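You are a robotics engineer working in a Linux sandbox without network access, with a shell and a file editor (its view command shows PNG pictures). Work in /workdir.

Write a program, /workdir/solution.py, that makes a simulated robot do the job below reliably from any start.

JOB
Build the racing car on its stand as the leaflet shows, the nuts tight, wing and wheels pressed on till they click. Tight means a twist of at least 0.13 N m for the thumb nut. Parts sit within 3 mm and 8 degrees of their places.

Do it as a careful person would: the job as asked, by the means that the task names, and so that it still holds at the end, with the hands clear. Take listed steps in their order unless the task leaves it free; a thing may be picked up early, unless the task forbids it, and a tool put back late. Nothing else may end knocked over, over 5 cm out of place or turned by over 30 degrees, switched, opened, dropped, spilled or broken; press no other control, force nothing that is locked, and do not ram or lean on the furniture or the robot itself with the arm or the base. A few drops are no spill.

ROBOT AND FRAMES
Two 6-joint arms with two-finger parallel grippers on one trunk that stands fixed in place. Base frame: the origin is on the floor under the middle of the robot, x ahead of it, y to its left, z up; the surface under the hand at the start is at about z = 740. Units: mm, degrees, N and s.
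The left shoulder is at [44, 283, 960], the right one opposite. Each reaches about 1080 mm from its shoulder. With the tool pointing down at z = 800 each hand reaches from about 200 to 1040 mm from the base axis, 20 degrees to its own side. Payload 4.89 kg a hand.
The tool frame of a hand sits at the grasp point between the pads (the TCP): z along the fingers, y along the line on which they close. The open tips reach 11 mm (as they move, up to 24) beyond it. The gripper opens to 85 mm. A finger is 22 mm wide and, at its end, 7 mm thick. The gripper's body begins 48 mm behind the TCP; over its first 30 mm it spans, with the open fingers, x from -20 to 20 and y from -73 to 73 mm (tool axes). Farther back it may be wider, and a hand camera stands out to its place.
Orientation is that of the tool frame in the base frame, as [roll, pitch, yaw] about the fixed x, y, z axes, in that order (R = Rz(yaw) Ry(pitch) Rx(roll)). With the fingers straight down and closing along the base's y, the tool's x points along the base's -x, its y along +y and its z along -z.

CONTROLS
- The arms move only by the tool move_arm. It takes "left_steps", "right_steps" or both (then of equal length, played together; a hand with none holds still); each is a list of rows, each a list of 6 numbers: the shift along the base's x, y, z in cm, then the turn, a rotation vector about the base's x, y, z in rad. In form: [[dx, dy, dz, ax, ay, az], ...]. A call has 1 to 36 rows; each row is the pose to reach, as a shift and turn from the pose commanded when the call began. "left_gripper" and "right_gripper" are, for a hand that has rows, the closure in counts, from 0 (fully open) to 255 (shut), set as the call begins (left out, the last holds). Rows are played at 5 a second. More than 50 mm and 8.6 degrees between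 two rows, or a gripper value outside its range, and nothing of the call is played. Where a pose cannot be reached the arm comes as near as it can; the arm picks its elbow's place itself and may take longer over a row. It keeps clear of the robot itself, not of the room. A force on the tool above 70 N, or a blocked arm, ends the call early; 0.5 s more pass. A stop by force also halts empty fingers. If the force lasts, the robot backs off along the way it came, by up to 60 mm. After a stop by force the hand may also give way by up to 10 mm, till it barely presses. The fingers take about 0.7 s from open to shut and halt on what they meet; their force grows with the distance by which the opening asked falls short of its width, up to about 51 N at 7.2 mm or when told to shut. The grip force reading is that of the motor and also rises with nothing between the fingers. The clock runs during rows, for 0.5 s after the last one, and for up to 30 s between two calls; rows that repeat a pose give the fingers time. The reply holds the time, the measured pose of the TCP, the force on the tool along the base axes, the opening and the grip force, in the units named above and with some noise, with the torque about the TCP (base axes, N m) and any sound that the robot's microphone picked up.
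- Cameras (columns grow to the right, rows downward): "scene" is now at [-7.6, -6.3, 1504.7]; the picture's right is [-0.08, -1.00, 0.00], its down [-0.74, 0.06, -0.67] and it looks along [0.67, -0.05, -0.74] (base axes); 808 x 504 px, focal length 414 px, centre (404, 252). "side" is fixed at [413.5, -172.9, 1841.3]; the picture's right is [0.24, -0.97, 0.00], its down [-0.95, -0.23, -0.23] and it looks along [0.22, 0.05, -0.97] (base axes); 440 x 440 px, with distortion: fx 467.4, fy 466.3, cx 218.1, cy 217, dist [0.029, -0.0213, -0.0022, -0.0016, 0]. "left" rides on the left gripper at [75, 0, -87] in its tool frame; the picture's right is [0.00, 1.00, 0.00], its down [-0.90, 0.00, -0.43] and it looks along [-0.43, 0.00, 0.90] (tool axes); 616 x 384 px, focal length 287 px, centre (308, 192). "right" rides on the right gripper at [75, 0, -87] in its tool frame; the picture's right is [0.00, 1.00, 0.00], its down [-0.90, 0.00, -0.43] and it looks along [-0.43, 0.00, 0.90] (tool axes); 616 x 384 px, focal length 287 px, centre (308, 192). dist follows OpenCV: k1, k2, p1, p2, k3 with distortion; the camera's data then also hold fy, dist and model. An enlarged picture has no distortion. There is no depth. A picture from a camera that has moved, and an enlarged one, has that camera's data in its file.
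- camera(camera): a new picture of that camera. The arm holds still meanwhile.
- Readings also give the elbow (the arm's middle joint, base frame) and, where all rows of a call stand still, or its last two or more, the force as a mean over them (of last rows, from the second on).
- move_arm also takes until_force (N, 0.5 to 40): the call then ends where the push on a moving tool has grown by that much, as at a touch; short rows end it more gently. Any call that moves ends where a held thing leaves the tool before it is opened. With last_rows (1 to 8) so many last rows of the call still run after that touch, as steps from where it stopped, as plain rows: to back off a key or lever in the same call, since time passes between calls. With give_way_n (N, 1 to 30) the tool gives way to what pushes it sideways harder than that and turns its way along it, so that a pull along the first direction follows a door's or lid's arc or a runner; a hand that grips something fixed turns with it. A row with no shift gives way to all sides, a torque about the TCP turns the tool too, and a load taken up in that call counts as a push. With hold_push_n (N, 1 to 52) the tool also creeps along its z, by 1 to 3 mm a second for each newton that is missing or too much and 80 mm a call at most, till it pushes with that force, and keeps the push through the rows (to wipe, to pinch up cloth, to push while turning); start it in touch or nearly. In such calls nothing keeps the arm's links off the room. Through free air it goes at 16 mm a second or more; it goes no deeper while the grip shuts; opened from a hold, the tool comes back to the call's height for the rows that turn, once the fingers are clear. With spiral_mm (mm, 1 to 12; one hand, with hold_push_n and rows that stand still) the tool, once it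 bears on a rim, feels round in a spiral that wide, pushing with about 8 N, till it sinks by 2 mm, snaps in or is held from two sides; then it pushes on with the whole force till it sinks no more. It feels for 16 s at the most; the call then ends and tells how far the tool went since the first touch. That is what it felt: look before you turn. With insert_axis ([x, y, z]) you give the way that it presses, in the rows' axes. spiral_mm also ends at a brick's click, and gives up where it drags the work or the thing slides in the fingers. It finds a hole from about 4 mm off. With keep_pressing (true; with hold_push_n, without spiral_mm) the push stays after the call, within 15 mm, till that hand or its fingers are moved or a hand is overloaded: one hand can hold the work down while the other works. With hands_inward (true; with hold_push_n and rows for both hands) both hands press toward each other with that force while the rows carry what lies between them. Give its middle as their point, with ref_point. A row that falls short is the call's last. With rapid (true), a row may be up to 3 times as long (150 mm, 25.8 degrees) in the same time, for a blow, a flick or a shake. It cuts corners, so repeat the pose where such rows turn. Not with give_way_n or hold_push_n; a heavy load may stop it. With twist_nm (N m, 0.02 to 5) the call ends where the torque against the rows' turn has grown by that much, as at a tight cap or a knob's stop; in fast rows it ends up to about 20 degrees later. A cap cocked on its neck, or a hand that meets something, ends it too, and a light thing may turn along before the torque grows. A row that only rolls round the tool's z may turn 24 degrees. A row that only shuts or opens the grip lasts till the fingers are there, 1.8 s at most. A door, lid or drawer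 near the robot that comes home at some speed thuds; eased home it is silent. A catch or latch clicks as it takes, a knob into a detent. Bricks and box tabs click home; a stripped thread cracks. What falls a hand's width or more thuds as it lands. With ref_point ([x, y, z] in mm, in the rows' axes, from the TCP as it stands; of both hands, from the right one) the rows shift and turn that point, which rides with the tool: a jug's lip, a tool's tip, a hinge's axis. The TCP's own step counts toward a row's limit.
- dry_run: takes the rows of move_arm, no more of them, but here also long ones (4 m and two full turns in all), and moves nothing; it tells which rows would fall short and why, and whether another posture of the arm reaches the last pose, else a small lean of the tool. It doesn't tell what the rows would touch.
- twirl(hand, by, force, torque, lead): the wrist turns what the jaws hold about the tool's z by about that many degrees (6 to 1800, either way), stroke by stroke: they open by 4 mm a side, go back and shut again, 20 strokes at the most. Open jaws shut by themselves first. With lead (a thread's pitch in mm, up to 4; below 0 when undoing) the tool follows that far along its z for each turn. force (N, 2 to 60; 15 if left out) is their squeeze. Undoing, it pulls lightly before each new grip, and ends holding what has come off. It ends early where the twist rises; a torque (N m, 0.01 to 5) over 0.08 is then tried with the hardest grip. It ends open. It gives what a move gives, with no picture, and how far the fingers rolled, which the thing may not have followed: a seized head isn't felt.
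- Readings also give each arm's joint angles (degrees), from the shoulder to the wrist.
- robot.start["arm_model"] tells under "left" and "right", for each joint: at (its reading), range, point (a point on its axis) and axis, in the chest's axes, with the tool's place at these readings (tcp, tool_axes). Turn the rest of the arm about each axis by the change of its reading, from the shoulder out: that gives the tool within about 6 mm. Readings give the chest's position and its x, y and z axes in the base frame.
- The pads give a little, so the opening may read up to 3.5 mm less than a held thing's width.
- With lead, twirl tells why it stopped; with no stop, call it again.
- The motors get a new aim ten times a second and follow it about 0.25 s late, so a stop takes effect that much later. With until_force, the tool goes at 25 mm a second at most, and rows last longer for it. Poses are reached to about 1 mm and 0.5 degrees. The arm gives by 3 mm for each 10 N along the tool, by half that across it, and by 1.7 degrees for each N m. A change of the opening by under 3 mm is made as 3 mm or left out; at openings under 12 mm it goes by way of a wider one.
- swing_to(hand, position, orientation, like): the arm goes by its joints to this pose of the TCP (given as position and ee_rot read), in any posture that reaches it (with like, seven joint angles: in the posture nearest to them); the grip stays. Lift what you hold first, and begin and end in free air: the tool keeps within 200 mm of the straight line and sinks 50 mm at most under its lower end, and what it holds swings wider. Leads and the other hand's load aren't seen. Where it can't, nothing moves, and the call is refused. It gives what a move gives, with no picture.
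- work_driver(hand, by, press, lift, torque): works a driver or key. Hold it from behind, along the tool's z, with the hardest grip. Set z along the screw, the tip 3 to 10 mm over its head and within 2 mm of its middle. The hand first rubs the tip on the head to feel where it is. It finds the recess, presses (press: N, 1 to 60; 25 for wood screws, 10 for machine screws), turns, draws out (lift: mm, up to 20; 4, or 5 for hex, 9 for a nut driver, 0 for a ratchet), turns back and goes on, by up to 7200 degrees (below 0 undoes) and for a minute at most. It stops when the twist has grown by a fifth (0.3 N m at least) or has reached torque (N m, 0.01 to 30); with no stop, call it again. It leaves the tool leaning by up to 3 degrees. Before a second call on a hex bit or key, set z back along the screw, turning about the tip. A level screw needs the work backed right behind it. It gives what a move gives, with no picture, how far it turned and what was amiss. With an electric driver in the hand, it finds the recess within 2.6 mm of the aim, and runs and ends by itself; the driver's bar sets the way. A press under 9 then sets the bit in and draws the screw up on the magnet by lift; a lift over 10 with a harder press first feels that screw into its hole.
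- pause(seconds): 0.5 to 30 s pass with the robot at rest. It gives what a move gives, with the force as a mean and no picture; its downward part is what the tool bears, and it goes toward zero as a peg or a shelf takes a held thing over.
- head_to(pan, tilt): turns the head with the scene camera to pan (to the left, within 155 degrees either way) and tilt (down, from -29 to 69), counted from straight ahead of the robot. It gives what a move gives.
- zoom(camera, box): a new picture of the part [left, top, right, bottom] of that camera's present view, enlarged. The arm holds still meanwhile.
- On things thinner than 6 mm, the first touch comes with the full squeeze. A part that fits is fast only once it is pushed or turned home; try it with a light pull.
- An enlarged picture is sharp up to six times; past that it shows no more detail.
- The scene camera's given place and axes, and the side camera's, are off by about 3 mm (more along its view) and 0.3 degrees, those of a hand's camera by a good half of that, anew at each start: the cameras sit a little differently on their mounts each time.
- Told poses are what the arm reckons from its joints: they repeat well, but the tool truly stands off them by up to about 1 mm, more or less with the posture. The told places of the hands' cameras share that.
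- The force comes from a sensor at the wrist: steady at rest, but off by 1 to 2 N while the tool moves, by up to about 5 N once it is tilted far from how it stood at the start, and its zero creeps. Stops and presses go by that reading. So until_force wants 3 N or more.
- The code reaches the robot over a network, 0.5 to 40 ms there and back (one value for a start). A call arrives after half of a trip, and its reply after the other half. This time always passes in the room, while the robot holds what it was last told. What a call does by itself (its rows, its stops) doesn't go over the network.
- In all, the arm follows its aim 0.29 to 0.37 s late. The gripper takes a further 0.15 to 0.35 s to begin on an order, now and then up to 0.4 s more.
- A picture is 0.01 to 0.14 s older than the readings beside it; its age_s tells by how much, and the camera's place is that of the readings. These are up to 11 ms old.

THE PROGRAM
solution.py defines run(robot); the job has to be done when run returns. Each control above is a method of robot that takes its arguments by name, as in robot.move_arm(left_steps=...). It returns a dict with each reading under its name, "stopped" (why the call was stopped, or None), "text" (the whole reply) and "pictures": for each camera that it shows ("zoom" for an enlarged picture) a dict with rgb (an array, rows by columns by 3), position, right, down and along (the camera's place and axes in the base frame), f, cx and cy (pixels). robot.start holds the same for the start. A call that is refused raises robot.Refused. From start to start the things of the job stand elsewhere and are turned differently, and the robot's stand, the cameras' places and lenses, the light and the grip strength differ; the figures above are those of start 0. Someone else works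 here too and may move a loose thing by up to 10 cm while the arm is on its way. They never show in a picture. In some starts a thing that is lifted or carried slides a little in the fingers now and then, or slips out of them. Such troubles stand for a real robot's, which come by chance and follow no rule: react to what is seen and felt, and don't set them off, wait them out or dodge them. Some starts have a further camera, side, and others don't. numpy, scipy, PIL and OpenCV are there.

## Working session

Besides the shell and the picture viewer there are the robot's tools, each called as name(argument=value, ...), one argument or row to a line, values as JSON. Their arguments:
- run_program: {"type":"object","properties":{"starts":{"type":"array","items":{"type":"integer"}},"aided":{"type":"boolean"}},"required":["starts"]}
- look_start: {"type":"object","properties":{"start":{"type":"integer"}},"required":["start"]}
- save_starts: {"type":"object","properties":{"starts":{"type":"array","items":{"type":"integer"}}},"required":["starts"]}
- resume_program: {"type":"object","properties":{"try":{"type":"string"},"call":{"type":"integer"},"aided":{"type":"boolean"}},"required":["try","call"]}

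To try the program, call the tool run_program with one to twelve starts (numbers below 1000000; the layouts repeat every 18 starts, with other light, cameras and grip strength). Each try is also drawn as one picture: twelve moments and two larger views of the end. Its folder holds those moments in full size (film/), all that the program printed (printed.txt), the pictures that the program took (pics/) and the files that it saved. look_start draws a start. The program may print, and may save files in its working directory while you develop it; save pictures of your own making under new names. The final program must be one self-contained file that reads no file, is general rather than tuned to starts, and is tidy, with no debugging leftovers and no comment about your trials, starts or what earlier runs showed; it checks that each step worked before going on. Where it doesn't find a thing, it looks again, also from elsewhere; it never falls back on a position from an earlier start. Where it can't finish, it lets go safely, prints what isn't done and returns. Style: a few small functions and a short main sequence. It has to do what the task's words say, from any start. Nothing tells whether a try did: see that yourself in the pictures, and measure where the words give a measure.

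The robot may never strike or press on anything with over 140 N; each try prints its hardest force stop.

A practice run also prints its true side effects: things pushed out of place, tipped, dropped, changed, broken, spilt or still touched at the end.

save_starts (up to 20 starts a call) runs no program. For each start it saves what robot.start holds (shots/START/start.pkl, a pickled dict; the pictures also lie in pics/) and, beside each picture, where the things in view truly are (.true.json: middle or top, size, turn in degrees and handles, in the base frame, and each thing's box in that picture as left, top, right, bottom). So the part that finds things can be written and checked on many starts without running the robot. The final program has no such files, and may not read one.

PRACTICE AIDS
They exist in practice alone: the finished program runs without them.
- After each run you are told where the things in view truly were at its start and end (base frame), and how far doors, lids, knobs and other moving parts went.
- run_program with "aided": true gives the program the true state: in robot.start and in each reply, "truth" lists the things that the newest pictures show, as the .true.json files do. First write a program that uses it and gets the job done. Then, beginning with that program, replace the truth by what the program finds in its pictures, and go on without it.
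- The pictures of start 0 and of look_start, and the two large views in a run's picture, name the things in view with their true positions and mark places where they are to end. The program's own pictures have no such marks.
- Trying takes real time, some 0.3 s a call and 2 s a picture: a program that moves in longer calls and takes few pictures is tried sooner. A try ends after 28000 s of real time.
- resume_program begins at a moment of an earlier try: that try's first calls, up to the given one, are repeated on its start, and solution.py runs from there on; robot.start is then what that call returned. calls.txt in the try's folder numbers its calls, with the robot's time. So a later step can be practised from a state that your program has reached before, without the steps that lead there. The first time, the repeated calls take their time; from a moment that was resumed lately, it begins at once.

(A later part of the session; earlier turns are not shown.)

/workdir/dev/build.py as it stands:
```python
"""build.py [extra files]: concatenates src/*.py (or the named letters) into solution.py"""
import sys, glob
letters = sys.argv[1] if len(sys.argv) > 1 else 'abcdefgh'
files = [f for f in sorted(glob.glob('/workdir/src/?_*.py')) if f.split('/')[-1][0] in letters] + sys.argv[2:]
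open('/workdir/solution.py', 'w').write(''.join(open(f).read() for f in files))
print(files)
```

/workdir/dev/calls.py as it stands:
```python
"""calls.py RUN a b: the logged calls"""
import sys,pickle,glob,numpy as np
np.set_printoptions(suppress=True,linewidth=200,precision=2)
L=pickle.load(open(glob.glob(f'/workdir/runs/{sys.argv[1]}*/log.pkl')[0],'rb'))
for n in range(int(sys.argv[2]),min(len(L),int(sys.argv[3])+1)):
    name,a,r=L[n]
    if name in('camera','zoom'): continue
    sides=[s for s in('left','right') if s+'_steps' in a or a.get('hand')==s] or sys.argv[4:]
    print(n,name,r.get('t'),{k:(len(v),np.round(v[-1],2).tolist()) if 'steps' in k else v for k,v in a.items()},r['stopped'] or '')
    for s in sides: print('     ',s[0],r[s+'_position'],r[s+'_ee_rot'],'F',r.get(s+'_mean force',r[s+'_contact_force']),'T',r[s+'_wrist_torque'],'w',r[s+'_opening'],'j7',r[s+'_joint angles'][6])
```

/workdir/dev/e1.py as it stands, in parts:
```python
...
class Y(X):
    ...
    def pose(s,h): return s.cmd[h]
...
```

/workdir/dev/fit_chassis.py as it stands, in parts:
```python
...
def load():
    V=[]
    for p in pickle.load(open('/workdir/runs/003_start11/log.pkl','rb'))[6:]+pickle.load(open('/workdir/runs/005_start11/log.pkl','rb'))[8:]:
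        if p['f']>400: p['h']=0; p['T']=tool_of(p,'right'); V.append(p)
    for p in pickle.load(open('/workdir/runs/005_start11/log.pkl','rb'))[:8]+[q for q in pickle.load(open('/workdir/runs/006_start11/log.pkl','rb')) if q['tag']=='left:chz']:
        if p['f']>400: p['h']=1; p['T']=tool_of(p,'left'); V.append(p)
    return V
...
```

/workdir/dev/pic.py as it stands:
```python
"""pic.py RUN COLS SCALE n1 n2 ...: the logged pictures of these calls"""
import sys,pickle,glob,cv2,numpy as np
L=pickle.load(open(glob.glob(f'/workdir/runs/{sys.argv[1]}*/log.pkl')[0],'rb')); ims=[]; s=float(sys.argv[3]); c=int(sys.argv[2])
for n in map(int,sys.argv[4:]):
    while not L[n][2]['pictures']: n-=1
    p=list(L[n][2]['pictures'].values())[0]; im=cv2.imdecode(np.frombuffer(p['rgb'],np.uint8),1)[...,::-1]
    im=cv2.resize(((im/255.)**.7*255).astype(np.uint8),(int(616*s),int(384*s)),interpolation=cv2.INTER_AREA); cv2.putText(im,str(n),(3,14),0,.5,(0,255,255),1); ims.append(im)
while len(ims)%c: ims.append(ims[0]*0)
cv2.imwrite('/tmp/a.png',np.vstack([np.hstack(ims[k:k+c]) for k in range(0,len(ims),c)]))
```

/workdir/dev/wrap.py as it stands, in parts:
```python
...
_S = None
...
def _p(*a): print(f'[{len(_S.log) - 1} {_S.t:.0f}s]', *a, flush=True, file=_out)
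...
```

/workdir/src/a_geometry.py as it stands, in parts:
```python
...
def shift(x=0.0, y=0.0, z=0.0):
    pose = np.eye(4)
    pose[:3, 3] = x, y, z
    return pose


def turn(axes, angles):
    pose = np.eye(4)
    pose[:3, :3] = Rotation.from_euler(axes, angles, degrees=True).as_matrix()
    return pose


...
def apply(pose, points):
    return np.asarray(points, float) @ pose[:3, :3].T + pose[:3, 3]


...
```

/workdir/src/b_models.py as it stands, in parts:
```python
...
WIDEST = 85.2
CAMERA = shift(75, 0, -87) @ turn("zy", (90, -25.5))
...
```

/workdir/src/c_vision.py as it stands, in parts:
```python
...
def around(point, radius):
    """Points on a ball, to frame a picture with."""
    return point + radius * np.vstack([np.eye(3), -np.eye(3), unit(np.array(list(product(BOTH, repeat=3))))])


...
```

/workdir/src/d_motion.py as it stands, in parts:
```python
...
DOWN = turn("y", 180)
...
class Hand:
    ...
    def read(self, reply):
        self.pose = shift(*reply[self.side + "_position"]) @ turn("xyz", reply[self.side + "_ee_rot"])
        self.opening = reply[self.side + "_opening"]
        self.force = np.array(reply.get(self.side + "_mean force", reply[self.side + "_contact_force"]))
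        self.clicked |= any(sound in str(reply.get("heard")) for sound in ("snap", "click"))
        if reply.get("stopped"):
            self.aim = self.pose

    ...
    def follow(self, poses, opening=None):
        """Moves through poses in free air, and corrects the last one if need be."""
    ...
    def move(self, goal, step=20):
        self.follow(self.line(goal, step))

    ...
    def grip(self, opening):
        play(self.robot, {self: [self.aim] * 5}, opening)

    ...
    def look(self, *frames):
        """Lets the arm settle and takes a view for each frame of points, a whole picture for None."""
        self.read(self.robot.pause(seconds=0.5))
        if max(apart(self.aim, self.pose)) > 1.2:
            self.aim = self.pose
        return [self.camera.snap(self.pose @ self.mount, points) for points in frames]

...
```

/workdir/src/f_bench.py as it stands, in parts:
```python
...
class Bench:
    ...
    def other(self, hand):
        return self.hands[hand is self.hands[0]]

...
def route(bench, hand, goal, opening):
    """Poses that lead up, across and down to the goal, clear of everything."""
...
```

View /workdir/runs/017_start9/film.png

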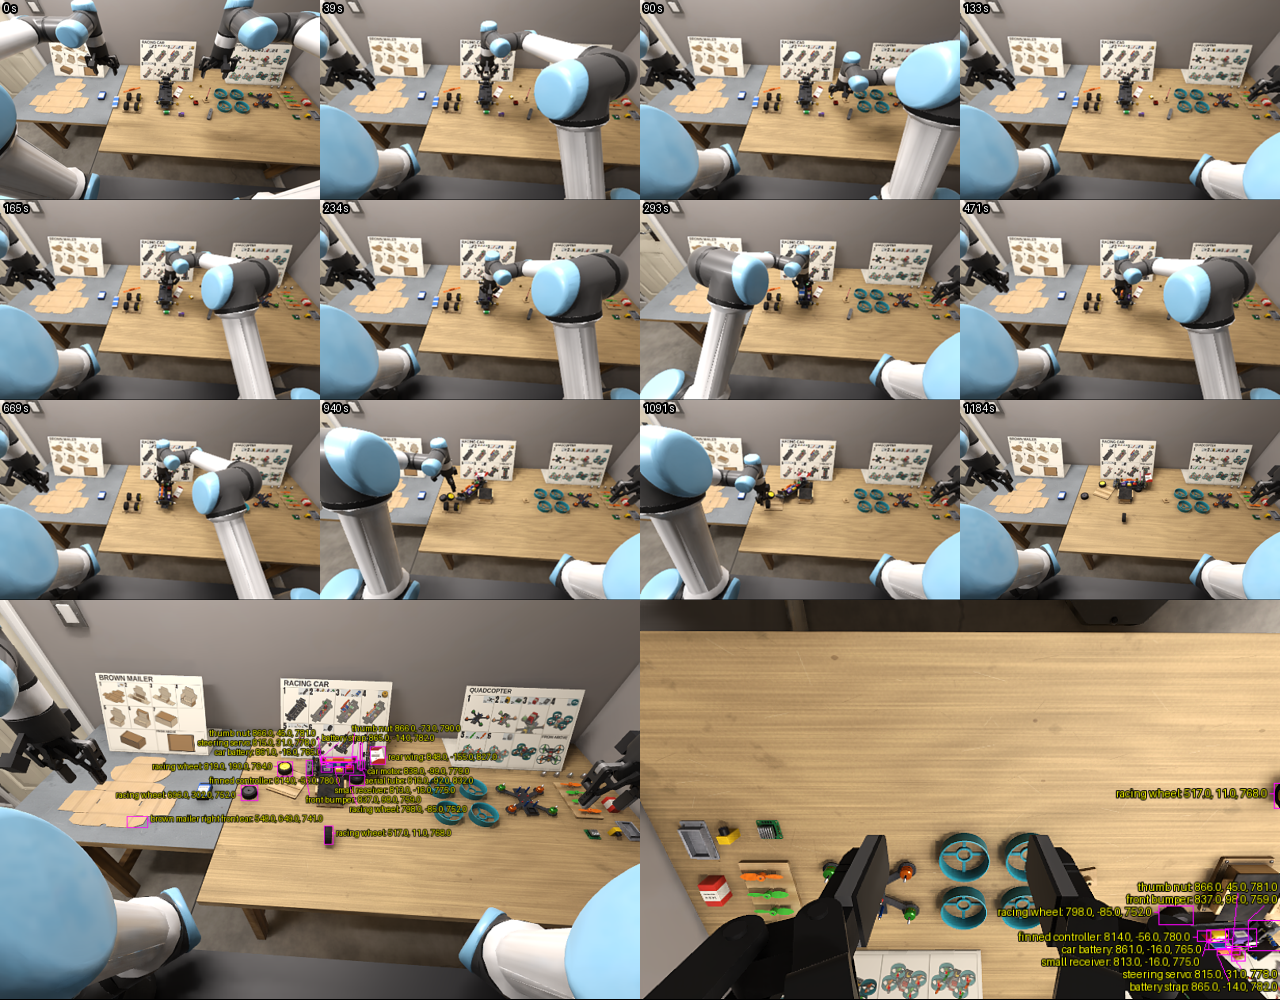

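```bash
cd /workdir && awk -F'[][ ]' '$2>=355' runs/017_start9/log.txt | grep -v 'spot' | cut -c1-210 | head -130
```

```text
[355 852s]   car right [-2.89 -0.44 -0.05  0.01  0.03  0.02]
[355 852s] SEAT wing 0.44 [ 0.25  0.06 -0.62 -0.09 -0.44 -0.06] true-est [-1.   0.8 -0.2] yaw -90.0 tilt 0
[355 852s] plan bumper seat ('right', 0, 0, array([ -0. , -43.5,   6. ]), array([587.,  10., 784.,  -0.])) 0.5s
[359 891s] last look bumper True 0.89 [0.4 0. ] true-est [-0.7  0.1 -0.2] yaw -22.0 tilt 0
[363 899s] picked bumper 20.1
[367 905s]   hold 0.70 [-0.57 -0.11 -0.    0.01  0.09  0.09]
[367 905s]   car right [-2.75 -0.83 -0.27  0.01  0.02  0.06]
[372 912s]   feel True goal-pose [-0.02 -0.66 -9.98] F [ 0.4 -0.2 -0.3]
[376 915s]   hold 0.68 [ 0.09 -0.01 -0.02  0.01 -0.04 -0.02]
[376 915s]   car right [-2.61 -0.95 -0.35  0.01  0.    0.15]
[381 923s]   feel False goal-pose [ 0.34 -0.56 -0.4 ] F [ 0.4 -0.5  1.3]
[386 928s]   car right [-0.38 -1.71 -0.65 -0.01 -0.01  0.13]
[386 928s] SEAT bumper 0.08 [-0.54 -0.01  0.35 -0.05 -1.01 -2.52] true-est [-0.4  2.  69. ] yaw 87.0 tilt 17
[386 928s] plan wheel seat ('right', 0, 0, array([-0., -7.,  9.]), array([ 817.,  -59.,  796., -180.])) 0.6s
[389 932s] last look wheel False 0.04 [2.5 4.3] true-est [ 1.7 59.3 -1. ] yaw -130.0 tilt 33
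[389 932s] RECOVER the wheel is no longer where it was ['fit', 'fetch', 'pick']
[393 941s] confirm wheel left False 0.35 [670.3 193.7 776.   -1. ] moved [0. 0.] true-est [ 1.7 59.3 -1. ] yaw -130.0 tilt 33
[393 941s] plan wheel seat ('right', 0, 0, array([-0., -7., -9.]), array([817., -59., 796.,   0.])) 0.5s
[397 951s] last look wheel True 0.62 [2.  1.2] true-est [-1.3  0.4  0. ] yaw -1.0 tilt 90
[401 960s] picked wheel 56.1
[405 965s]   hold 0.38 [-1.25  0.03  0.5   0.02 -0.78 -0.18]
[405 965s]   car right [ 0.49 -2.82 -1.34  0.   -0.01 -0.02]
[410 974s]   feel False goal-pose [-0.33  0.08 -0.13] F [ 1.  -1.1 -0.7]
[412 979s] RECOVER the left arm met something ['fit', 'press_home', 'brace', 'move', 'follow']
[419 991s]   hold 0.42 [-0.18  0.13  0.19  0.02  0.13  0.11]
[421 995s]   feel True goal-pose [-0.23 -0.47 -1.4 ] F [1.1 0.1 0.5]
[423 999s] plan wheel seat ('right', 0, 0, array([-0., -7., -9.]), array([818., -61., 795.,  -0.])) 0.5s
[426 1003s] last look wheel False 0.39 [2.7 5.2] true-est [-7.8 -0.8  0.3] yaw 1.0 tilt 90
[426 1003s] RECOVER the wheel is no longer where it was ['fit', 'fetch', 'pick']
[429 1006s] confirm wheel right True 0.65 [510.1   8.9 767.7  -0.1] moved [7.7 0.1] true-est [-0.1  0.1  0.3] yaw 1.0 tilt 90
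[429 1006s] plan wheel seat ('right', 0, 0, array([-0., -7., -9.]), array([818., -61., 795.,  -0.])) 0.5s
[432 1010s] last look wheel True 0.62 [0.4 1.4] true-est [-0.2 -0.2  0.3] yaw 1.0 tilt 90
[436 1019s] picked wheel 55.5
[440 1024s]   hold 0.39 [-0.44 -0.18  0.34 -0.04 -0.75 -0.09]
[440 1024s]   car right [-0.28 -3.02 -1.42  0.   -0.01 -0.07]
[445 1032s]   feel False goal-pose [ 0.01  0.03 -0.19] F [ 1.  -0.5 -0.4]
[449 1040s]   feel True goal-pose [-0.24 -4.02  0.12] F [ 0.3  0.5 -1.2]
[450 1042s]   sq r [817.4 -71.6 806. ] F[ 0.29  0.14 -0.58] l [818.1  98.  810.3] F[-0.5   0.48 -1.68]
[451 1043s]   sq r [817.5 -70.8 806. ] F[ 0.39  0.02 -0.63] l [817.1  97.2 809.2] F[-0.65  2.31 -1.58]
[452 1044s]   sq r [817.2 -69.9 805.9] F[ 0.1  -0.11 -0.6 ] l [817.1  96.7 809.1] F[-1.19  3.35 -0.53]
[453 1046s]   sq r [817.1 -68.7 804.7] F[-0.01 -0.22 -0.6 ] l [817.   96.9 808.9] F[-1.59  1.83 -0.07]
[454 1047s]   sq r [818.1 -67.6 804.7] F[ 0.13 -0.32 -0.63] l [817.2  96.2 809.1] F[-1.81  4.28  0.06]
[455 1048s]   sq r [817.7 -65.6 805. ] F[ 0.08 -0.27 -0.62] l [817.4  96.  809.1] F[-2.04  6.05  0.11]
[456 1050s]   sq r [817.8 -63.4 804.8] F[ 0.14 -0.31 -0.67] l [816.5  94.7 809.1] F[-0.24  6.7   0.29]
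[457 1051s]   sq r [817.6 -61.2 804.8] F[-0.01 -0.54 -0.51] l [816.8  93.4 808.8] F[-1.89  7.77  1.12]
[458 1052s]   sq r [817.1 -59.7 803.9] F[ 0.34 -0.38 -0.43] l [816.8  91.5 808.2] F[-1.24  7.54  1.49]
[459 1053s]   sq r [817.8 -57.6 804.3] F[-0.03 -0.31 -0.63] l [816.9  89.9 808.6] F[-0.86  8.69  2.57]
[460 1055s]   sq r [817.7 -55.7 804.2] F[ 0.23 -0.47 -0.62] l [816.9  88.4 808.8] F[-1.16  9.37  2.73]
[461 1056s]   sq r [817.3 -53.4 804.2] F[ 0.17 -0.14 -0.7 ] l [816.7  86.6 809. ] F[-1.37  9.6   2.7 ]
[462 1057s]   sq r [818.  -51.3 804.1] F[ 0.01 -0.18 -0.66] l [816.4  84.1 809.6] F[0.35 8.7  3.47]
[463 1059s]   sq r [817.5 -49.6 803.8] F[ 0.01 -0.27 -0.61] l [816.7  82.8 809.7] F[-1.36 10.85  5.1 ]
[464 1060s]   sq r [817.2 -47.5 803.7] F[ 0.22 -0.14 -0.41] l [816.6  80.6 810.2] F[ 0.74 10.23  4.76]
[465 1061s]   sq r [817.1 -45.5 803.9] F[ 0.42 -0.05 -0.51] l [816.5  78.3 810.6] F[0.59 9.67 4.51]
[466 1062s]   sq r [818.  -43.1 803.9] F[ 0.13 -0.28 -0.6 ] l [816.9  76.5 810.8] F[-1.63 10.42  4.8 ]
[467 1064s]   sq r [817.8 -41.6 803.7] F[ 0.01 -0.05 -0.49] l [816.9  73.4 811. ] F[1.25 8.87 4.9 ]
[468 1065s]   sq r [817.8 -40.1 803.7] F[ 0.77 -2.18 -0.19] l [816.9  73.2 811. ] F[ 0.62 11.57  5.8 ]
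[469 1066s]   sq r [818.2 -39.5 803.9] F[ 1.18 -5.37 -0.67] l [817.1  72.9 811.1] F[-0.73 16.26  6.28]
[470 1068s]   sq r [818.8 -38.7 804.2] F[ 1.88 -9.51 -0.7 ] l [817.1  71.9 811.3] F[-1.87 19.49  6.98]
[471 1069s]   sq r [819.1 -38.4 804. ] F[ -2.62 -15.13   1.24] l [816.8  71.4 811.8] F[ 0.9  22.1   5.13]
[472 1070s]   sq r [819.  -38.1 804.3] F[ -0.91 -18.96   0.  ] l [817.   70.  812.8] F[-0.47 24.97  6.38]
[473 1072s]   sq r [819.  -38.1 804.3] F[ -0.65 -19.46   0.09] l [817.1  69.3 813.7] F[-1.72 21.87  4.97]
[474 1073s]   sq r [819.  -37.6 804.3] F[  1.37 -13.66  -0.64] l [816.5  69.  814.5] F[ 1.74 13.7   2.44]
[475 1074s]   sq r [819.1 -37.9 804.1] F[ 2.51 -7.74  0.5 ] l [816.2  69.  814.7] F[0.55 7.89 0.87]
[482 1082s]   car right [ 3.99 -2.75 -1.05  0.01 -0.01 -0.26]
[482 1082s] SEAT wheel 0.05 [-0.01  0.08  1.74  5.11 -0.81 -2.78] true-est [-11.3  33.  -27.4] yaw 0.0 tilt 90
[482 1082s] plan wheel seat ('left', 0, 0, array([-0., -7., -9.]), array([822.,  74., 796., 180.])) 0.5s
[486 1092s] last look wheel False 0.18 [3.6 2.6] true-est [15.3 -7.1  0. ] yaw -176.0 tilt 90
[486 1092s] RECOVER the wheel is no longer where it was ['fit', 'fetch', 'pick']
[489 1094s] confirm wheel left True 0.62 [ 602.1  255.2  776.  -176.9] moved [16.8  5.2] true-est [-0.1 -0.2 -0. ] yaw -176.0 tilt 90
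[489 1094s] plan wheel seat ('left', 15, 0, array([-0. , -7. , -3.5]), array([822.,  74., 796., 180.])) 2.1s
[492 1100s] last look wheel False 0.01 [2.  4.3] true-est [18.3 -6.6 -2. ] yaw -125.0 tilt 30
[492 1100s] RECOVER the wheel is no longer where it was ['fit', 'fetch', 'pick']
[495 1102s] confirm wheel left False 0.38 [670.7 261.6 776.  178.1] moved [0. 0.] true-est [18.3 -6.6 -2. ] yaw -125.0 tilt 30
[495 1102s] plan wheel seat ('left', 0, 0, array([-0., -7., -9.]), array([822.,  74., 796., 180.])) 0.5s
[498 1106s] last look wheel True 0.59 [1.  0.8] true-est [-0.3  0.8  0. ] yaw -176.0 tilt 90
[502 1115s] picked wheel 55.5
[503 1118s] RECOVER the left arm met something ['fit', 'insert', 'travel', 'follow']
[507 1126s]   hold 0.36 [ 0.47 -0.09 -0.49 -0.    2.24 -0.1 ]
[509 1130s]   feel True goal-pose [-0.49  0.15 -1.69] F [0.  0.7 0.3]
[511 1133s] plan wheel seat ('left', 0, 0, array([-0., -7., -9.]), array([822.,  74., 796., 180.])) 0.5s
[514 1142s] last look wheel False 0.62 [6.2 0.4] true-est [ 5.2 -1.8  0.3] yaw 0.0 tilt 90
[514 1142s] RECOVER the wheel is no longer where it was ['fit', 'fetch', 'pick']
[517 1145s] confirm wheel left True 0.65 [523.6   7.2 767.7  -0.4] moved [6.3 0.4] true-est [-0.6  0.8  0.3] yaw 0.0 tilt 90
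[517 1145s] plan wheel seat ('left', 0, 0, array([-0., -7., -9.]), array([822.,  74., 796., 180.])) 0.5s
[520 1149s] last look wheel True 0.63 [0.  0.2] true-est [-0.5  0.8  0.3] yaw 0.0 tilt 90
[524 1157s] picked wheel 54.9
[525 1164s] RECOVER the left arm met something ['fit', 'insert', 'travel', 'follow']
[529 1172s]   hold 0.46 [-0.56 -0.01  0.19  0.   -0.63  0.21]
[531 1176s]   feel False goal-pose [-0.1  -0.05 -0.81] F [-0.5  1.4  1.9]
[534 1184s] END real 507 cpu 63
```

```bash
cd /workdir/dev && python3 calls.py 017_start9 360 387 | cut -c1-230; python3 pic.py 017_start9 2 1 366 367 375 376 385 386
```

```text
360 move_arm 892.2 {'right_steps': (2, [-0.03, 0.02, -0.0, -0.0, -0.0, 0.0])} 
      r [537.5, -269.4, 825.5] [-179.9, 0.0, 158.0] F [0.5, -0.9, 0.5] T [0.13, 0.05, 0.0] w 27.6 j7 24.0
361 move_arm 895.7 {'until_force': 6, 'right_steps': (14, [0.0, -0.0, -5.5, -0.0, 0.0, -0.0])} 
      r [537.1, -269.5, 770.6] [-179.9, 0.0, 158.0] F [0.6, -0.5, -0.1] T [0.07, 0.05, 0.0] w 27.6 j7 24.0
362 move_arm 897.8 {'right_steps': (5, [0.0, 0.0, 0.0, 0.0, 0.0, 0.0]), 'right_gripper': 255} 
      r [537.1, -269.5, 770.4] [-179.9, 0.0, 158.0] F [0.4, -0.42, 0.14] T [0.08, 0.05, 0.01] w 20.1 j7 24.0
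363 move_arm 899.3 {'right_steps': (4, [-0.0, 0.0, 5.5, 0.0, -0.0, 0.0])} 
      r [537.3, -269.5, 825.8] [-179.9, 0.0, 158.0] F [0.3, -0.4, -1.3] T [0.06, 0.04, -0.02] w 20.1 j7 24.0
364 move_arm 904.3 {'right_steps': (21, [4.96, 23.56, 2.36, 0.0, 0.0, 1.95])} 
      r [587.2, -33.9, 849.3] [-180.0, 0.0, -90.1] F [1.04, -0.06, -0.35] T [0.06, 0.11, -0.01] w 20.1 j7 -65.5
365 pause 905.3 {'seconds': 0.5} 
368 move_arm 906.9 {'right_steps': (3, [0.0, -0.11, -0.98, 0.0, -0.0, 0.0])} 
      r [587.3, -34.8, 839.6] [-180.0, 0.0, -90.1] F [0.8, -0.2, -0.2] T [0.03, 0.08, 0.0] w 20.1 j7 -65.6
369 move_arm 908.0 {'right_steps': (2, [-0.05, -0.06, -0.04, 0.0, 0.0, 0.0])} 
      r [586.7, -35.5, 838.9] [-180.0, 0.0, -90.1] F [0.4, -0.3, 0.0] T [0.05, 0.05, -0.01] w 20.1 j7 -65.6
370 move_arm 909.1 {'right_steps': (2, [0.01, 0.01, 0.03, 0.0, 0.0, 0.0])} 
      r [586.6, -35.5, 838.8] [-180.0, 0.0, -90.1] F [0.7, 0.0, -0.1] T [0.01, 0.09, 0.01] w 20.1 j7 -65.6
371 move_arm 910.2 {'right_steps': (2, [0.02, 0.01, 0.04, 0.0, 0.0, 0.0])} 
      r [586.5, -35.6, 840.0] [-180.0, 0.0, -90.1] F [0.3, -0.1, 0.0] T [0.0, 0.03, 0.0] w 20.1 j7 -65.6
372 move_arm 912.1 {'until_force': 3, 'right_steps': (14, [-0.0, 0.0, -1.31, 0.0, 0.0, 0.0])} stopped in row 7 (right hand): the force on the tool changed by as much as was asked; the commanded pose now lies on the row's line, as 
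      r [586.8, -35.0, 836.4] [-179.9, 0.2, -90.1] F [0.4, -0.2, -0.3] T [0.03, 0.04, 0.0] w 20.1 j7 -65.7
373 move_arm 913.6 {'right_steps': (4, [0.0, -0.0, 0.82, 0.0, 0.0, 0.0])} 
      r [586.8, -35.1, 845.0] [-179.9, 0.2, -90.1] F [0.8, -0.4, -0.7] T [0.06, 0.1, -0.03] w 20.1 j7 -65.7
374 pause 914.6 {'seconds': 0.5} 
377 move_arm 916.2 {'right_steps': (3, [0.03, 0.0, -0.56, -0.0, -0.0, 0.0])} 
      r [586.7, -35.0, 838.8] [-179.9, 0.2, -90.1] F [0.8, -0.8, 0.2] T [0.1, 0.09, 0.01] w 20.1 j7 -65.7
378 move_arm 917.3 {'right_steps': (2, [0.02, -0.07, 0.01, 0.0, 0.0, 0.0])} 
      r [587.6, -36.0, 839.0] [-179.9, 0.2, -90.1] F [0.6, -0.9, 0.0] T [0.1, 0.07, 0.0] w 20.1 j7 -65.8
379 move_arm 918.4 {'right_steps': (2, [-0.07, 0.03, -0.01, 0.0, 0.0, 0.0])} 
      r [586.8, -36.1, 839.0] [-179.9, 0.2, -90.1] F [0.7, -0.3, 0.1] T [0.03, 0.08, 0.0] w 20.1 j7 -65.8
380 move_arm 919.5 {'right_steps': (2, [0.01, 0.04, -0.01, 0.0, 0.0, 0.0])} 
      r [586.7, -35.2, 839.0] [-179.9, 0.2, -90.1] F [0.6, -0.6, -0.3] T [0.08, 0.06, -0.01] w 20.1 j7 -65.7
381 move_arm 922.8 {'until_force': 3, 'right_steps': (13, [-0.0, 0.0, -1.24, 0.0, 0.0, 0.0])} 
      r [586.3, -35.1, 826.9] [-179.9, 0.2, -90.1] F [0.4, -0.5, 1.3] T [0.07, 0.08, -0.01] w 20.1 j7 -65.6
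382 move_arm 925.0 {'right_steps': (5, [0.0, 0.0, 0.0, 0.0, 0.0, 0.0]), 'right_gripper': 183} 
      r [586.6, -35.1, 826.7] [-179.9, 0.2, -90.1] F [-0.08, -0.23, 0.2] T [0.03, 0.13, 0.03] w 23.7 j7 -65.7
383 move_arm 926.5 {'right_steps': (4, [0.0, 0.0, 5.5, 0.0, 0.0, 0.0])} 
      r [587.3, -35.2, 880.4] [179.8, 0.2, -90.1] F [1.9, 0.5, -4.1] T [0.02, 0.22, -0.01] w 24.0 j7 -65.7
384 pause 927.5 {'seconds': 0.5} 
387 move_arm 930.7 {'right_steps': (8, [8.3, 22.19, -3.85, -0.0, -0.0, -0.02]), 'right_gripper': 65} 
      r [669.4, 186.5, 842.8] [-179.8, -0.1, -91.0] F [0.82, 0.08, 0.45] T [0.06, 0.08, -0.01] w 63.9 j7 -53.0
```

View /tmp/a.png

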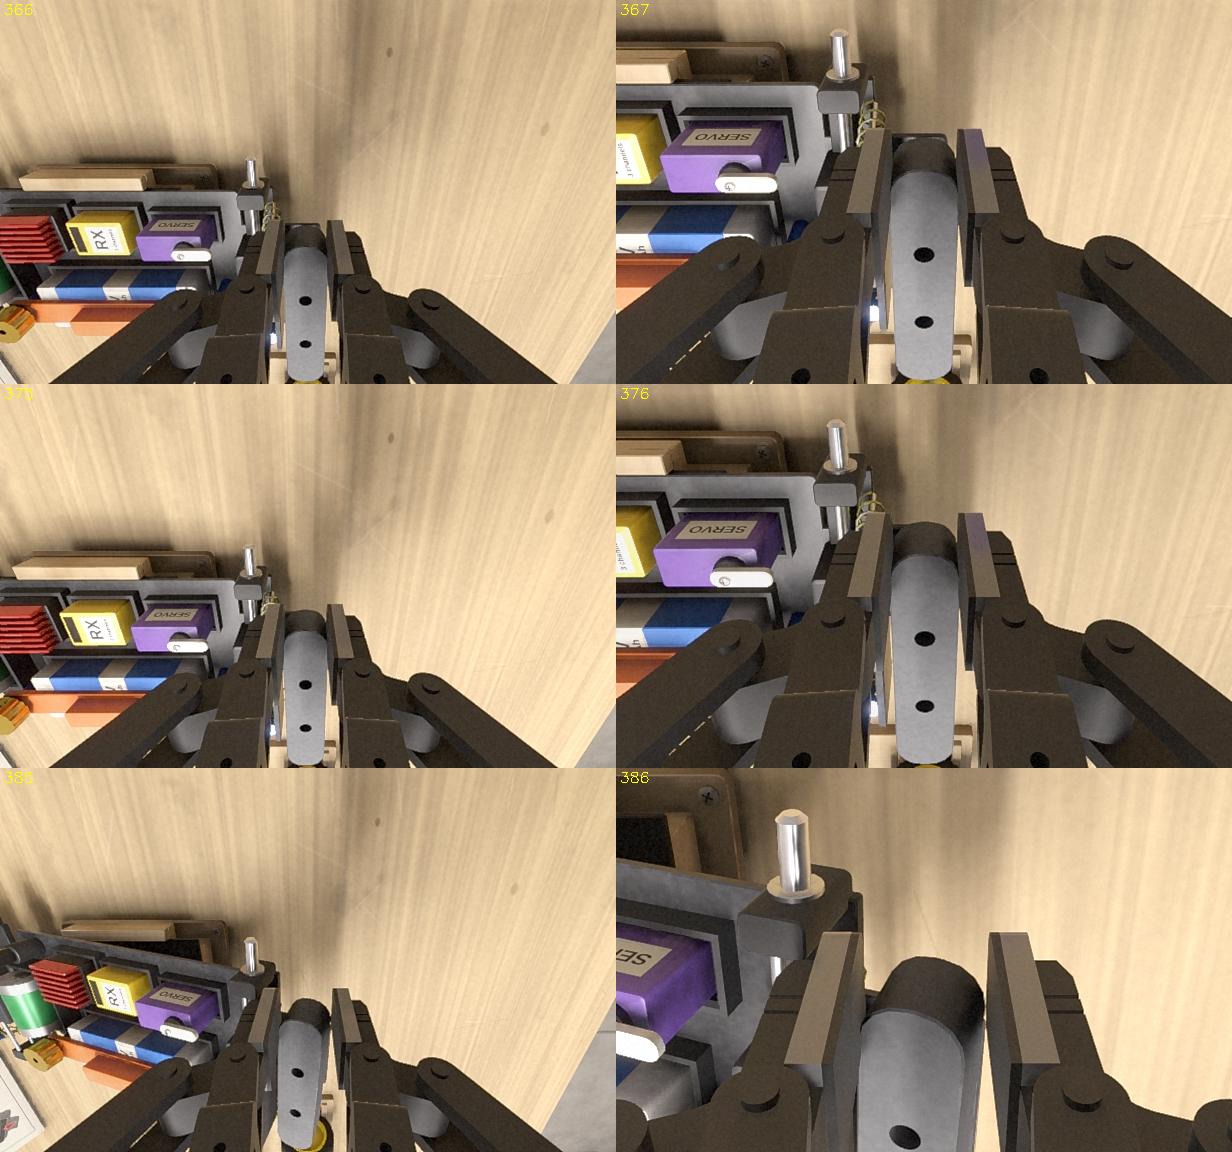

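```bash
cd /workdir && cat > dev/x1.py <<'E'

def let_go(bench, hand):
    R = bench.robot; other = bench.other(hand)
    hand.look(); _p('idle', hand.idle_force, 'now', hand.force)
    P = apply(bench.car.pose, (-118, -40, 62))
    tool = turn('y', -50) @ DOWN
    eye = P - (tool @ CAMERA)[:3, 2] * 230 + (0, 40, 0)
    tool = shift(*eye - (tool @ CAMERA)[:3, 3]) @ tool
    for cand in [turn('z', a) @ turn('y', b) @ DOWN for a in (-20, -40, -60) for b in (-45, -35)]:
        eye = P - (cand @ CAMERA)[:3, 2] * 260
        cand = shift(*eye - (cand @ CAMERA)[:3, 3]) @ cand
        try:
            other.follow(route(bench, other, cand, WIDEST), WIDEST); break
        except Trouble as t: _p('no', t)
    def both(tag):
        hand.look(around(P, 30)); other.look(around(P, 45)); _p(tag, hand.pose[:3, 3], hand.opening, 'F', hand.force - hand.idle_force)
    both('held')
    hand.load = None
    hand.grip(24); both('open24')
    for k in range(4):
        hand.move(shift(z=2) @ hand.aim); both(f'up{2*k+2}')
    hand.grip(28); both('open28')
    for k in range(3):
        hand.move(shift(z=4) @ hand.aim); both(f'up')
    raise SystemExit('done')
E
python3 dev/build.py abcdefgh dev/wrap.py dev/x1.py
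```

```text
['/workdir/src/a_geometry.py', '/workdir/src/b_models.py', '/workdir/src/c_vision.py', '/workdir/src/d_motion.py', '/workdir/src/e_parts.py', '/workdir/src/f_bench.py', '/workdir/src/g_finding.py', '/workdir/src/h_steps.py', 'dev/wrap.py', 'dev/x1.py']
```

resume_program(
  try="016_start9",
  call=355,
  aided=true,
)

```text
start 9: the program ran to its end; ended at 852 s after 0 calls; force stops 0; side effects: none; picture: runs/018_start9/film.png
truly, at the start (base frame, mm): car battery middle [634.0, 350.0, 751.0], turned -84.0 degrees; finned controller middle [666.0, -203.0, 751.0], turned 9.0 degrees; small receiver middle [722.0, -176.0, 749.0], turned -61.0 degrees; steering servo middle [559.0, -96.0, 757.0], turned 177.0 degrees; car motor middle [570.0, -3.0, 753.0], turned -84.0 degrees; battery strap middle [775.0, 267.0, 747.0], turned -154.0 degrees; front bumper middle [577.0, -286.0, 748.0], turned -22.0 degrees; aerial tube middle [699.0, -279.0, 808.0], turned -77.0 degrees; racing wheel middle [586.0, 262.0, 776.0], turned -1.0 degrees; racing wheel middle [586.0, 194.0, 776.0], turned 180.0 degrees; racing wheel middle [670.0, 261.0, 776.0], turned -1.0 degrees; racing wheel middle [670.0, 193.0, 776.0], turned 180.0 degrees; thumb nut middle [649.0, -76.0, 746.0], turned -154.0 degrees; thumb nut middle [845.0, -260.0, 746.0], turned -74.0 degrees; rear wing middle [767.0, -83.0, 750.0], turned -24.0 degrees; wheel board middle [627.0, 228.0, 746.0], turned -91.0 degrees
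truly, at the end (base frame, mm): car battery middle [701.0, 34.0, 794.0], turned -90.0 degrees; finned controller middle [742.0, -15.0, 794.0], turned 90.0 degrees; small receiver middle [702.0, -15.0, 792.0], turned -90.0 degrees; steering servo middle [655.0, -16.0, 800.0], turned -90.0 degrees; car motor middle [784.0, 10.0, 798.0], turned -90.0 degrees; battery strap middle [700.0, 34.0, 812.0], turned -90.0 degrees; front bumper middle [577.0, -286.0, 748.0], turned -22.0 degrees; aerial tube middle [783.0, -27.0, 843.0], turned -60.0 degrees; racing wheel middle [586.0, 262.0, 776.0], turned -1.0 degrees; racing wheel middle [586.0, 194.0, 776.0], turned 180.0 degrees; racing wheel middle [670.0, 261.0, 776.0], turned -1.0 degrees; racing wheel middle [670.0, 193.0, 776.0], turned 180.0 degrees; thumb nut middle [641.0, 34.0, 815.0], turned -83.0 degrees; thumb nut middle [759.0, 34.0, 815.0], turned -59.0 degrees; rear wing middle [844.0, 10.0, 840.0], turned -90.0 degrees; car chassis middle [711.0, 10.0, 810.0], turned -90.0 degrees
ution.py", line 702, in look
    self.read(self.robot.pause(seconds=0.5))
              ~~~~~~~~~~~~~~~~^^^^^^^^^^^^^
  File "solution.py", line 1547, in call
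    if n != name: raise SystemExit(f'replay diverged at call {len(s.log)}: {n} vs {name}')
                  ^^^^^^^^^^^^^^^^^^^^^^^^^^^^^^^^^^^^^^^^^^^^^^^^^^^^^^^^^^^^^^^^^^^^^^^^
SystemExit: replay diverged at call 119: move_arm vs pause
```

```bash
cd /workdir && python3 - <<'E'
s=open('dev/x1.py').read()
s=s.replace("def let_go(bench, hand):\n","_lg = let_go\ndef let_go(bench, hand):\n    if hand.load.kind is not bumper: return _lg(bench, hand)\n")
open('dev/x1.py','w').write(s)
E
python3 dev/build.py abcdefgh dev/wrap.py dev/x1.py
```

```text
['/workdir/src/a_geometry.py', '/workdir/src/b_models.py', '/workdir/src/c_vision.py', '/workdir/src/d_motion.py', '/workdir/src/e_parts.py', '/workdir/src/f_bench.py', '/workdir/src/g_finding.py', '/workdir/src/h_steps.py', 'dev/wrap.py', 'dev/x1.py']
```

resume_program(
  try="016_start9",
  call=355,
  aided=true,
)

```text
start 9: the program ran to its end; ended at 1071 s after 188 calls; force stops 0; side effects: none; picture: runs/019_start9/film.png
truly, at the start (base frame, mm): car battery middle [634.0, 350.0, 751.0], turned -84.0 degrees; finned controller middle [666.0, -203.0, 751.0], turned 9.0 degrees; small receiver middle [722.0, -176.0, 749.0], turned -61.0 degrees; steering servo middle [559.0, -96.0, 757.0], turned 177.0 degrees; car motor middle [570.0, -3.0, 753.0], turned -84.0 degrees; battery strap middle [775.0, 267.0, 747.0], turned -154.0 degrees; front bumper middle [577.0, -286.0, 748.0], turned -22.0 degrees; aerial tube middle [699.0, -279.0, 808.0], turned -77.0 degrees; racing wheel middle [586.0, 262.0, 776.0], turned -1.0 degrees; racing wheel middle [586.0, 194.0, 776.0], turned 180.0 degrees; racing wheel middle [670.0, 261.0, 776.0], turned -1.0 degrees; racing wheel middle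 [670.0, 193.0, 776.0], turned 180.0 degrees; thumb nut middle [649.0, -76.0, 746.0], turned -154.0 degrees; thumb nut middle [845.0, -260.0, 746.0], turned -74.0 degrees; rear wing middle [767.0, -83.0, 750.0], turned -24.0 degrees; wheel board middle [627.0, 228.0, 746.0], turned -91.0 degrees
truly, at the end (base frame, mm): car battery middle [700.0, 35.0, 794.0], turned -90.0 degrees; finned controller middle [742.0, -15.0, 794.0], turned 90.0 degrees; steering servo middle [655.0, -14.0, 800.0], turned -89.0 degrees; car motor middle [784.0, 10.0, 798.0], turned -91.0 degrees; battery strap middle [699.0, 35.0, 812.0], turned -90.0 degrees; front bumper middle [517.0, 11.0, 748.0], turned 90.0 degrees; aerial tube middle [783.0, -27.0, 843.0], turned -60.0 degrees; racing wheel middle [586.0, 262.0, 776.0], turned -1.0 degrees; racing wheel middle [586.0, 194.0, 776.0], turned 180.0 degrees; racing wheel middle [670.0, 261.0, 776.0], turned -1.0 degrees; thumb nut middle [641.0, 35.0, 815.0], turned -83.0 degrees; thumb nut middle [759.0, 34.0, 815.0], turned -59.0 degrees; rear wing middle [844.0, 10.0, 840.0], turned -90.0 degrees; car chassis middle [710.0, 10.0, 810.0], turned -90.0 degrees; wheel board middle [627.0, 228.0, 746.0], turned -91.0 degrees; aerial block middle [699.0, -279.0, 751.0], turned -77.0 degrees
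The bumper does not go in.
e_spots(bench, hand.load.kind, [hand.load.kind.rests[bool(hand.load.kind.holder)][0]], 1)))
    ~~~~~~~~^^^^^^^^^^^^^^^^^^^^^^^^^^^^^^^^^^^^^^^^^^^^^^^^^^^^^^^^^^^^^^^^^^^^^^^^^^^^^^^^^^^^^^^^^^^^^^^^^^^^^^^^^^^^^^^^^
  File "solution.py", line 1281, in put_down
    let_go(bench, hand)
    ~~~~~~^^^^^^^^^^^^^
  File "solution.py", line 1638, in let_go
    raise SystemExit('done')
SystemExit: done
```

```bash
cd /workdir; awk -F'[][ ]' '$2>=355' runs/019_start9/log.txt | grep -v 'spot' | cut -c1-170 | head -70
```

```text
[355 852s]   car right [-2.89 -0.44 -0.05  0.01  0.03  0.02]
[355 852s] SEAT wing 0.44 [ 0.25  0.06 -0.62 -0.09 -0.44 -0.06] true-est [-1.   0.8 -0.2] yaw -90.0 tilt 0
[355 852s] plan bumper seat ('right', 0, 0, array([ -0. , -43.5,   6. ]), array([587.,  10., 784.,  -0.])) 0.5s
[359 891s] last look bumper True 0.88 [0. 0.] true-est [-1.   0.4 -0.2] yaw -22.0 tilt 0
[363 899s] picked bumper 20.1
[367 905s]   hold 0.67 [-0.3  -0.09  0.05  0.05  0.25  0.11]
[367 905s]   car right [-2.71 -0.71 -0.39  0.01  0.03 -0.04]
[372 912s]   feel True goal-pose [-0.34 -0.69 -9.62] F [ 0.3 -0.3 -0.4]
[376 914s]   hold 0.68 [-0.02  0.   -0.02  0.04  0.07 -0.01]
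[376 914s]   car right [-2.5  -0.77 -0.35  0.03  0.03  0.11]
[381 922s]   feel True goal-pose [ 0.23 -1.06 -4.11] F [ 1.   0.  -0.9]
[385 925s]   hold 0.68 [-0.06  0.09  0.05  0.09 -0.01  0.06]
[385 925s]   car right [-3.82 -0.92 -0.09  0.05  0.03  0.27]
[390 932s]   feel True goal-pose [ 0.58 -0.74 -7.98] F [ 0.6 -0.3  0.3]
[394 934s]   hold 0.67 [ 0.02 -0.02 -0.01  0.1  -0.01 -0.01]
[394 934s]   car right [-3.74 -0.65 -0.1   0.08  0.03  0.25]
[399 941s]   feel True goal-pose [  0.37  -0.6  -10.73] F [ 0.7 -0.5  0.6]
[403 943s]   hold 0.71 [ 0.03 -0.01 -0.    0.05 -0.04 -0.04]
[403 943s]   car right [-3.39 -0.75 -0.04  0.09  0.04  0.19]
[408 950s]   feel True goal-pose [-0.38 -0.46 -9.85] F [1.1 0.  0.9]
[412 952s]   hold 0.67 [-0.06  0.05  0.04  0.05  0.02  0.02]
[412 952s]   car right [-3.68 -0.84  0.13  0.09  0.04  0.27]
[415 956s]   feel True goal-pose [-0.24 -0.92 -8.95] F [ 1.2 -0.4  0.4]
[419 959s]   hold 0.71 [ 0.05 -0.02 -0.03  0.03 -0.03 -0.03]
[419 959s]   car right [-3.79 -0.85 -0.08  0.11  0.06  0.34]
[424 966s]   feel True goal-pose [ 0.54 -0.14 -9.05] F [ 1.1 -0.9 -0.4]
[428 968s]   hold 0.71 [ 0.    0.03 -0.02  0.04  0.01  0.02]
[428 968s]   car right [-3.72 -0.53 -0.24  0.14  0.06  0.36]
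[433 974s]   feel True goal-pose [  0.14  -0.83 -10.41] F [ 0.7 -0.2  0.8]
[437 977s]   hold 0.71 [-0.01 -0.01  0.01  0.07 -0.01  0.  ]
[437 977s]   car right [-3.68 -0.63 -0.14  0.15  0.05  0.37]
[442 983s]   feel True goal-pose [ -0.04  -0.28 -10.4 ] F [ 0.7 -0.2  0.5]
[446 985s]   hold 0.70 [ 0.02  0.01 -0.02  0.01 -0.   -0.02]
[446 985s]   car right [-3.75 -0.38 -0.17  0.16  0.04  0.27]
[451 992s]   feel True goal-pose [ -0.06  -0.8  -10.76] F [ 1.  -0.4  0.8]
[455 994s]   hold 0.71 [ 0.01 -0.03 -0.02  0.05 -0.    0.01]
[455 994s]   car right [-3.66 -0.49 -0.23  0.16  0.04  0.29]
[457 997s]   feel True goal-pose [  0.44  -0.56 -10.18] F [ 0.8 -0.6  0.7]
[461 1000s]   hold 0.70 [-0.02  0.04  0.02  0.08  0.03  0.02]
[461 1000s]   car right [-3.48  0.05 -0.13  0.16  0.05 -0.17]
[466 1006s]   feel True goal-pose [ -0.28  -0.57 -10.28] F [ 1.3 -0.2  1.1]
[470 1008s]   hold 0.73 [ 0.03  0.   -0.04  0.01 -0.01 -0.  ]
[470 1008s]   car right [-3.3  -0.22 -0.27  0.16  0.05 -0.19]
[475 1015s]   feel True goal-pose [ -0.2   -0.33 -10.18] F [ 0.5 -0.3  0. ]
[479 1017s]   hold 0.70 [-0.01 -0.    0.01 -0.    0.01 -0.02]
[479 1017s]   car right [-3.08 -0.04 -0.21  0.17  0.05 -0.17]
[484 1024s]   feel True goal-pose [  0.04  -1.13 -10.13] F [ 1.4 -0.6  0.7]
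[485 1025s] RECOVER the bumper does not go in ['fit', 'insert']
[490 1030s]   hold 0.77 [ 0.06  0.03  0.04 -0.01 -0.17  0.05]
[492 1033s]   feel True goal-pose [-0.1  -1.28 -1.73] F [ 0.5 -0.1  0.8]
[493 1034s] idle [ 0.64 -0.26 -0.86] now [ 0.85 -0.21  0.56]
[493 1034s] no the left arm finds no free way
[493 1034s] no the left arm finds no free way
[493 1034s] no the left arm finds no free way
[493 1034s] no the left arm finds no free way
[498 1041s] held [518.2 -32.6 770.7] 20.1 F [0.25 0.25 1.3 ]
[503 1045s] open24 [518.2 -32.6 770.8] 23.7 F [0.22 0.23 1.23]
[508 1048s] up2 [518.4 -32.6 772.7] 23.7 F [-0.19  0.19  0.73]
[513 1051s] up4 [518.3 -33.2 774.6] 23.7 F [ 0.2  -0.13  0.66]
[518 1054s] up6 [518.3 -33.2 776.7] 23.7 F [ 0.3  -0.08  0.69]
[523 1058s] up8 [518.1 -33.1 778.3] 23.7 F [ 0.19 -0.3   0.44]
[528 1062s] open28 [518.1 -33.1 778.2] 27.6 F [ 0.21 -0.3   0.45]
[533 1065s] up [518.2 -33.2 782.5] 27.6 F [ 0.14 -0.1   0.52]
[538 1068s] up [518.2 -33.  786.6] 27.6 F [0.01 0.09 0.19]
[543 1071s] up [518.3 -33.1 790.8] 27.6 F [0.06 0.07 0.52]
[543 1071s] Traceback (most recent call last):
<run_path>.Trouble: the bumper does not go in
During handling of the above exception, another exception occurred:
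SystemExit: done
[543 1071s] END real 298 cpu 50
```

```bash
cd /workdir && python3 - <<'E'
s=open('dev/x1.py').read()
s=s.replace("_p(tag, hand.pose[:3, 3], hand.opening, 'F', hand.force - hand.idle_force)","_p(tag, hand.pose[:3, 3], hand.opening, 'F', hand.force - hand.idle_force, [(t['name'], t['centre'], t.get('yaw'), t.get('tilt')) for t in _S.truth if t['name'] in ('front bumper', 'car chassis')])")
s=s.replace("    hand.grip(28); both('open28')\n    for k in range(3):\n        hand.move(shift(z=4) @ hand.aim); both(f'up')\n","    for k in range(5):\n        hand.move(shift(z=4) @ hand.aim); both(f'up')\n")
open('dev/x1.py','w').write(s)
E
sed -i "s|^REPLAY = .*|REPLAY = ('/workdir/runs/017_start9/log.pkl', 381)|" dev/wrap.py; python3 dev/build.py abcdefgh dev/wrap.py dev/x1.py; head -3 runs/017_start9/calls.txt; sed -n 379,383p runs/017_start9/calls.txt
```

```text
['/workdir/src/a_geometry.py', '/workdir/src/b_models.py', '/workdir/src/c_vision.py', '/workdir/src/d_motion.py', '/workdir/src/e_parts.py', '/workdir/src/f_bench.py', '/workdir/src/g_finding.py', '/workdir/src/h_steps.py', 'dev/wrap.py', 'dev/x1.py']
1 2.4 s move_arm
2 5.1 s move_arm
3 5.2 s camera
379 918.4 s move_arm
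380 919.5 s move_arm
381 922.8 s move_arm
382 925.0 s move_arm
383 926.5 s move_arm
```

resume_program(
  try="017_start9",
  call=381,
  aided=true,
)

```text
start 9: the program ran to its end; ended at 993 s after 56 calls; force stops 0; side effects: rc chassis is still touched; rc bumper is still touched; picture: runs/020_start9/film.png
truly, at the start (base frame, mm): car battery middle [634.0, 350.0, 751.0], turned -84.0 degrees; finned controller middle [666.0, -203.0, 751.0], turned 9.0 degrees; small receiver middle [722.0, -176.0, 749.0], turned -61.0 degrees; steering servo middle [559.0, -96.0, 757.0], turned 177.0 degrees; car motor middle [570.0, -3.0, 753.0], turned -84.0 degrees; battery strap middle [775.0, 267.0, 747.0], turned -154.0 degrees; front bumper middle [577.0, -286.0, 748.0], turned -22.0 degrees; aerial tube middle [699.0, -279.0, 808.0], turned -77.0 degrees; racing wheel middle [586.0, 262.0, 776.0], turned -1.0 degrees; racing wheel middle [586.0, 194.0, 776.0], turned 180.0 degrees; racing wheel middle [670.0, 261.0, 776.0], turned -1.0 degrees; racing wheel middle [670.0, 193.0, 776.0], turned 180.0 degrees; thumb nut middle [649.0, -76.0, 746.0], turned -154.0 degrees; thumb nut middle [845.0, -260.0, 746.0], turned -74.0 degrees; rear wing middle [767.0, -83.0, 750.0], turned -24.0 degrees; wheel board middle [627.0, 228.0, 746.0], turned -91.0 degrees
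truly, at the end (base frame, mm): car battery middle [700.0, 33.0, 805.0], turned -90.0 degrees; finned controller middle [742.0, -16.0, 799.0], turned 90.0 degrees; small receiver middle [702.0, -16.0, 803.0], turned -90.0 degrees; steering servo middle [656.0, -16.0, 817.0], turned -90.0 degrees; car motor middle [784.0, 9.0, 797.0], turned -90.0 degrees; battery strap middle [702.0, 34.0, 823.0], turned -90.0 degrees; front bumper middle [589.0, 9.0, 830.0], turned 89.0 degrees; aerial tube middle [792.0, -27.0, 841.0], turned -58.0 degrees; racing wheel middle [586.0, 262.0, 776.0], turned -1.0 degrees; racing wheel middle [586.0, 194.0, 776.0], turned 180.0 degrees; racing wheel middle [670.0, 261.0, 776.0], turned -1.0 degrees; racing wheel middle [670.0, 193.0, 776.0], turned 180.0 degrees; thumb nut middle [645.0, 33.0, 835.0], turned -83.0 degrees; thumb nut middle [761.0, 33.0, 817.0], turned -59.0 degrees; rear wing middle [849.0, 9.0, 829.0], turned -90.0 degrees; car chassis middle [713.0, 9.0, 820.0], turned -90.0 degrees

    try: _run(_S)
         ~~~~^^^^
  File "solution.py", line 1518, in run
    persist(bench, fit, *steps[0])
    ~~~~~~~^^^^^^^^^^^^^^^^^^^^^^^
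  File "solution.py", line 1479, in persist
    return job(bench, *details)
  File "solution.py", line 1439, in fit
    let_go(bench, hand)
    ~~~~~~^^^^^^^^^^^^^
  File "solution.py", line 1637, in let_go
    raise SystemExit('done')
SystemExit: done
```

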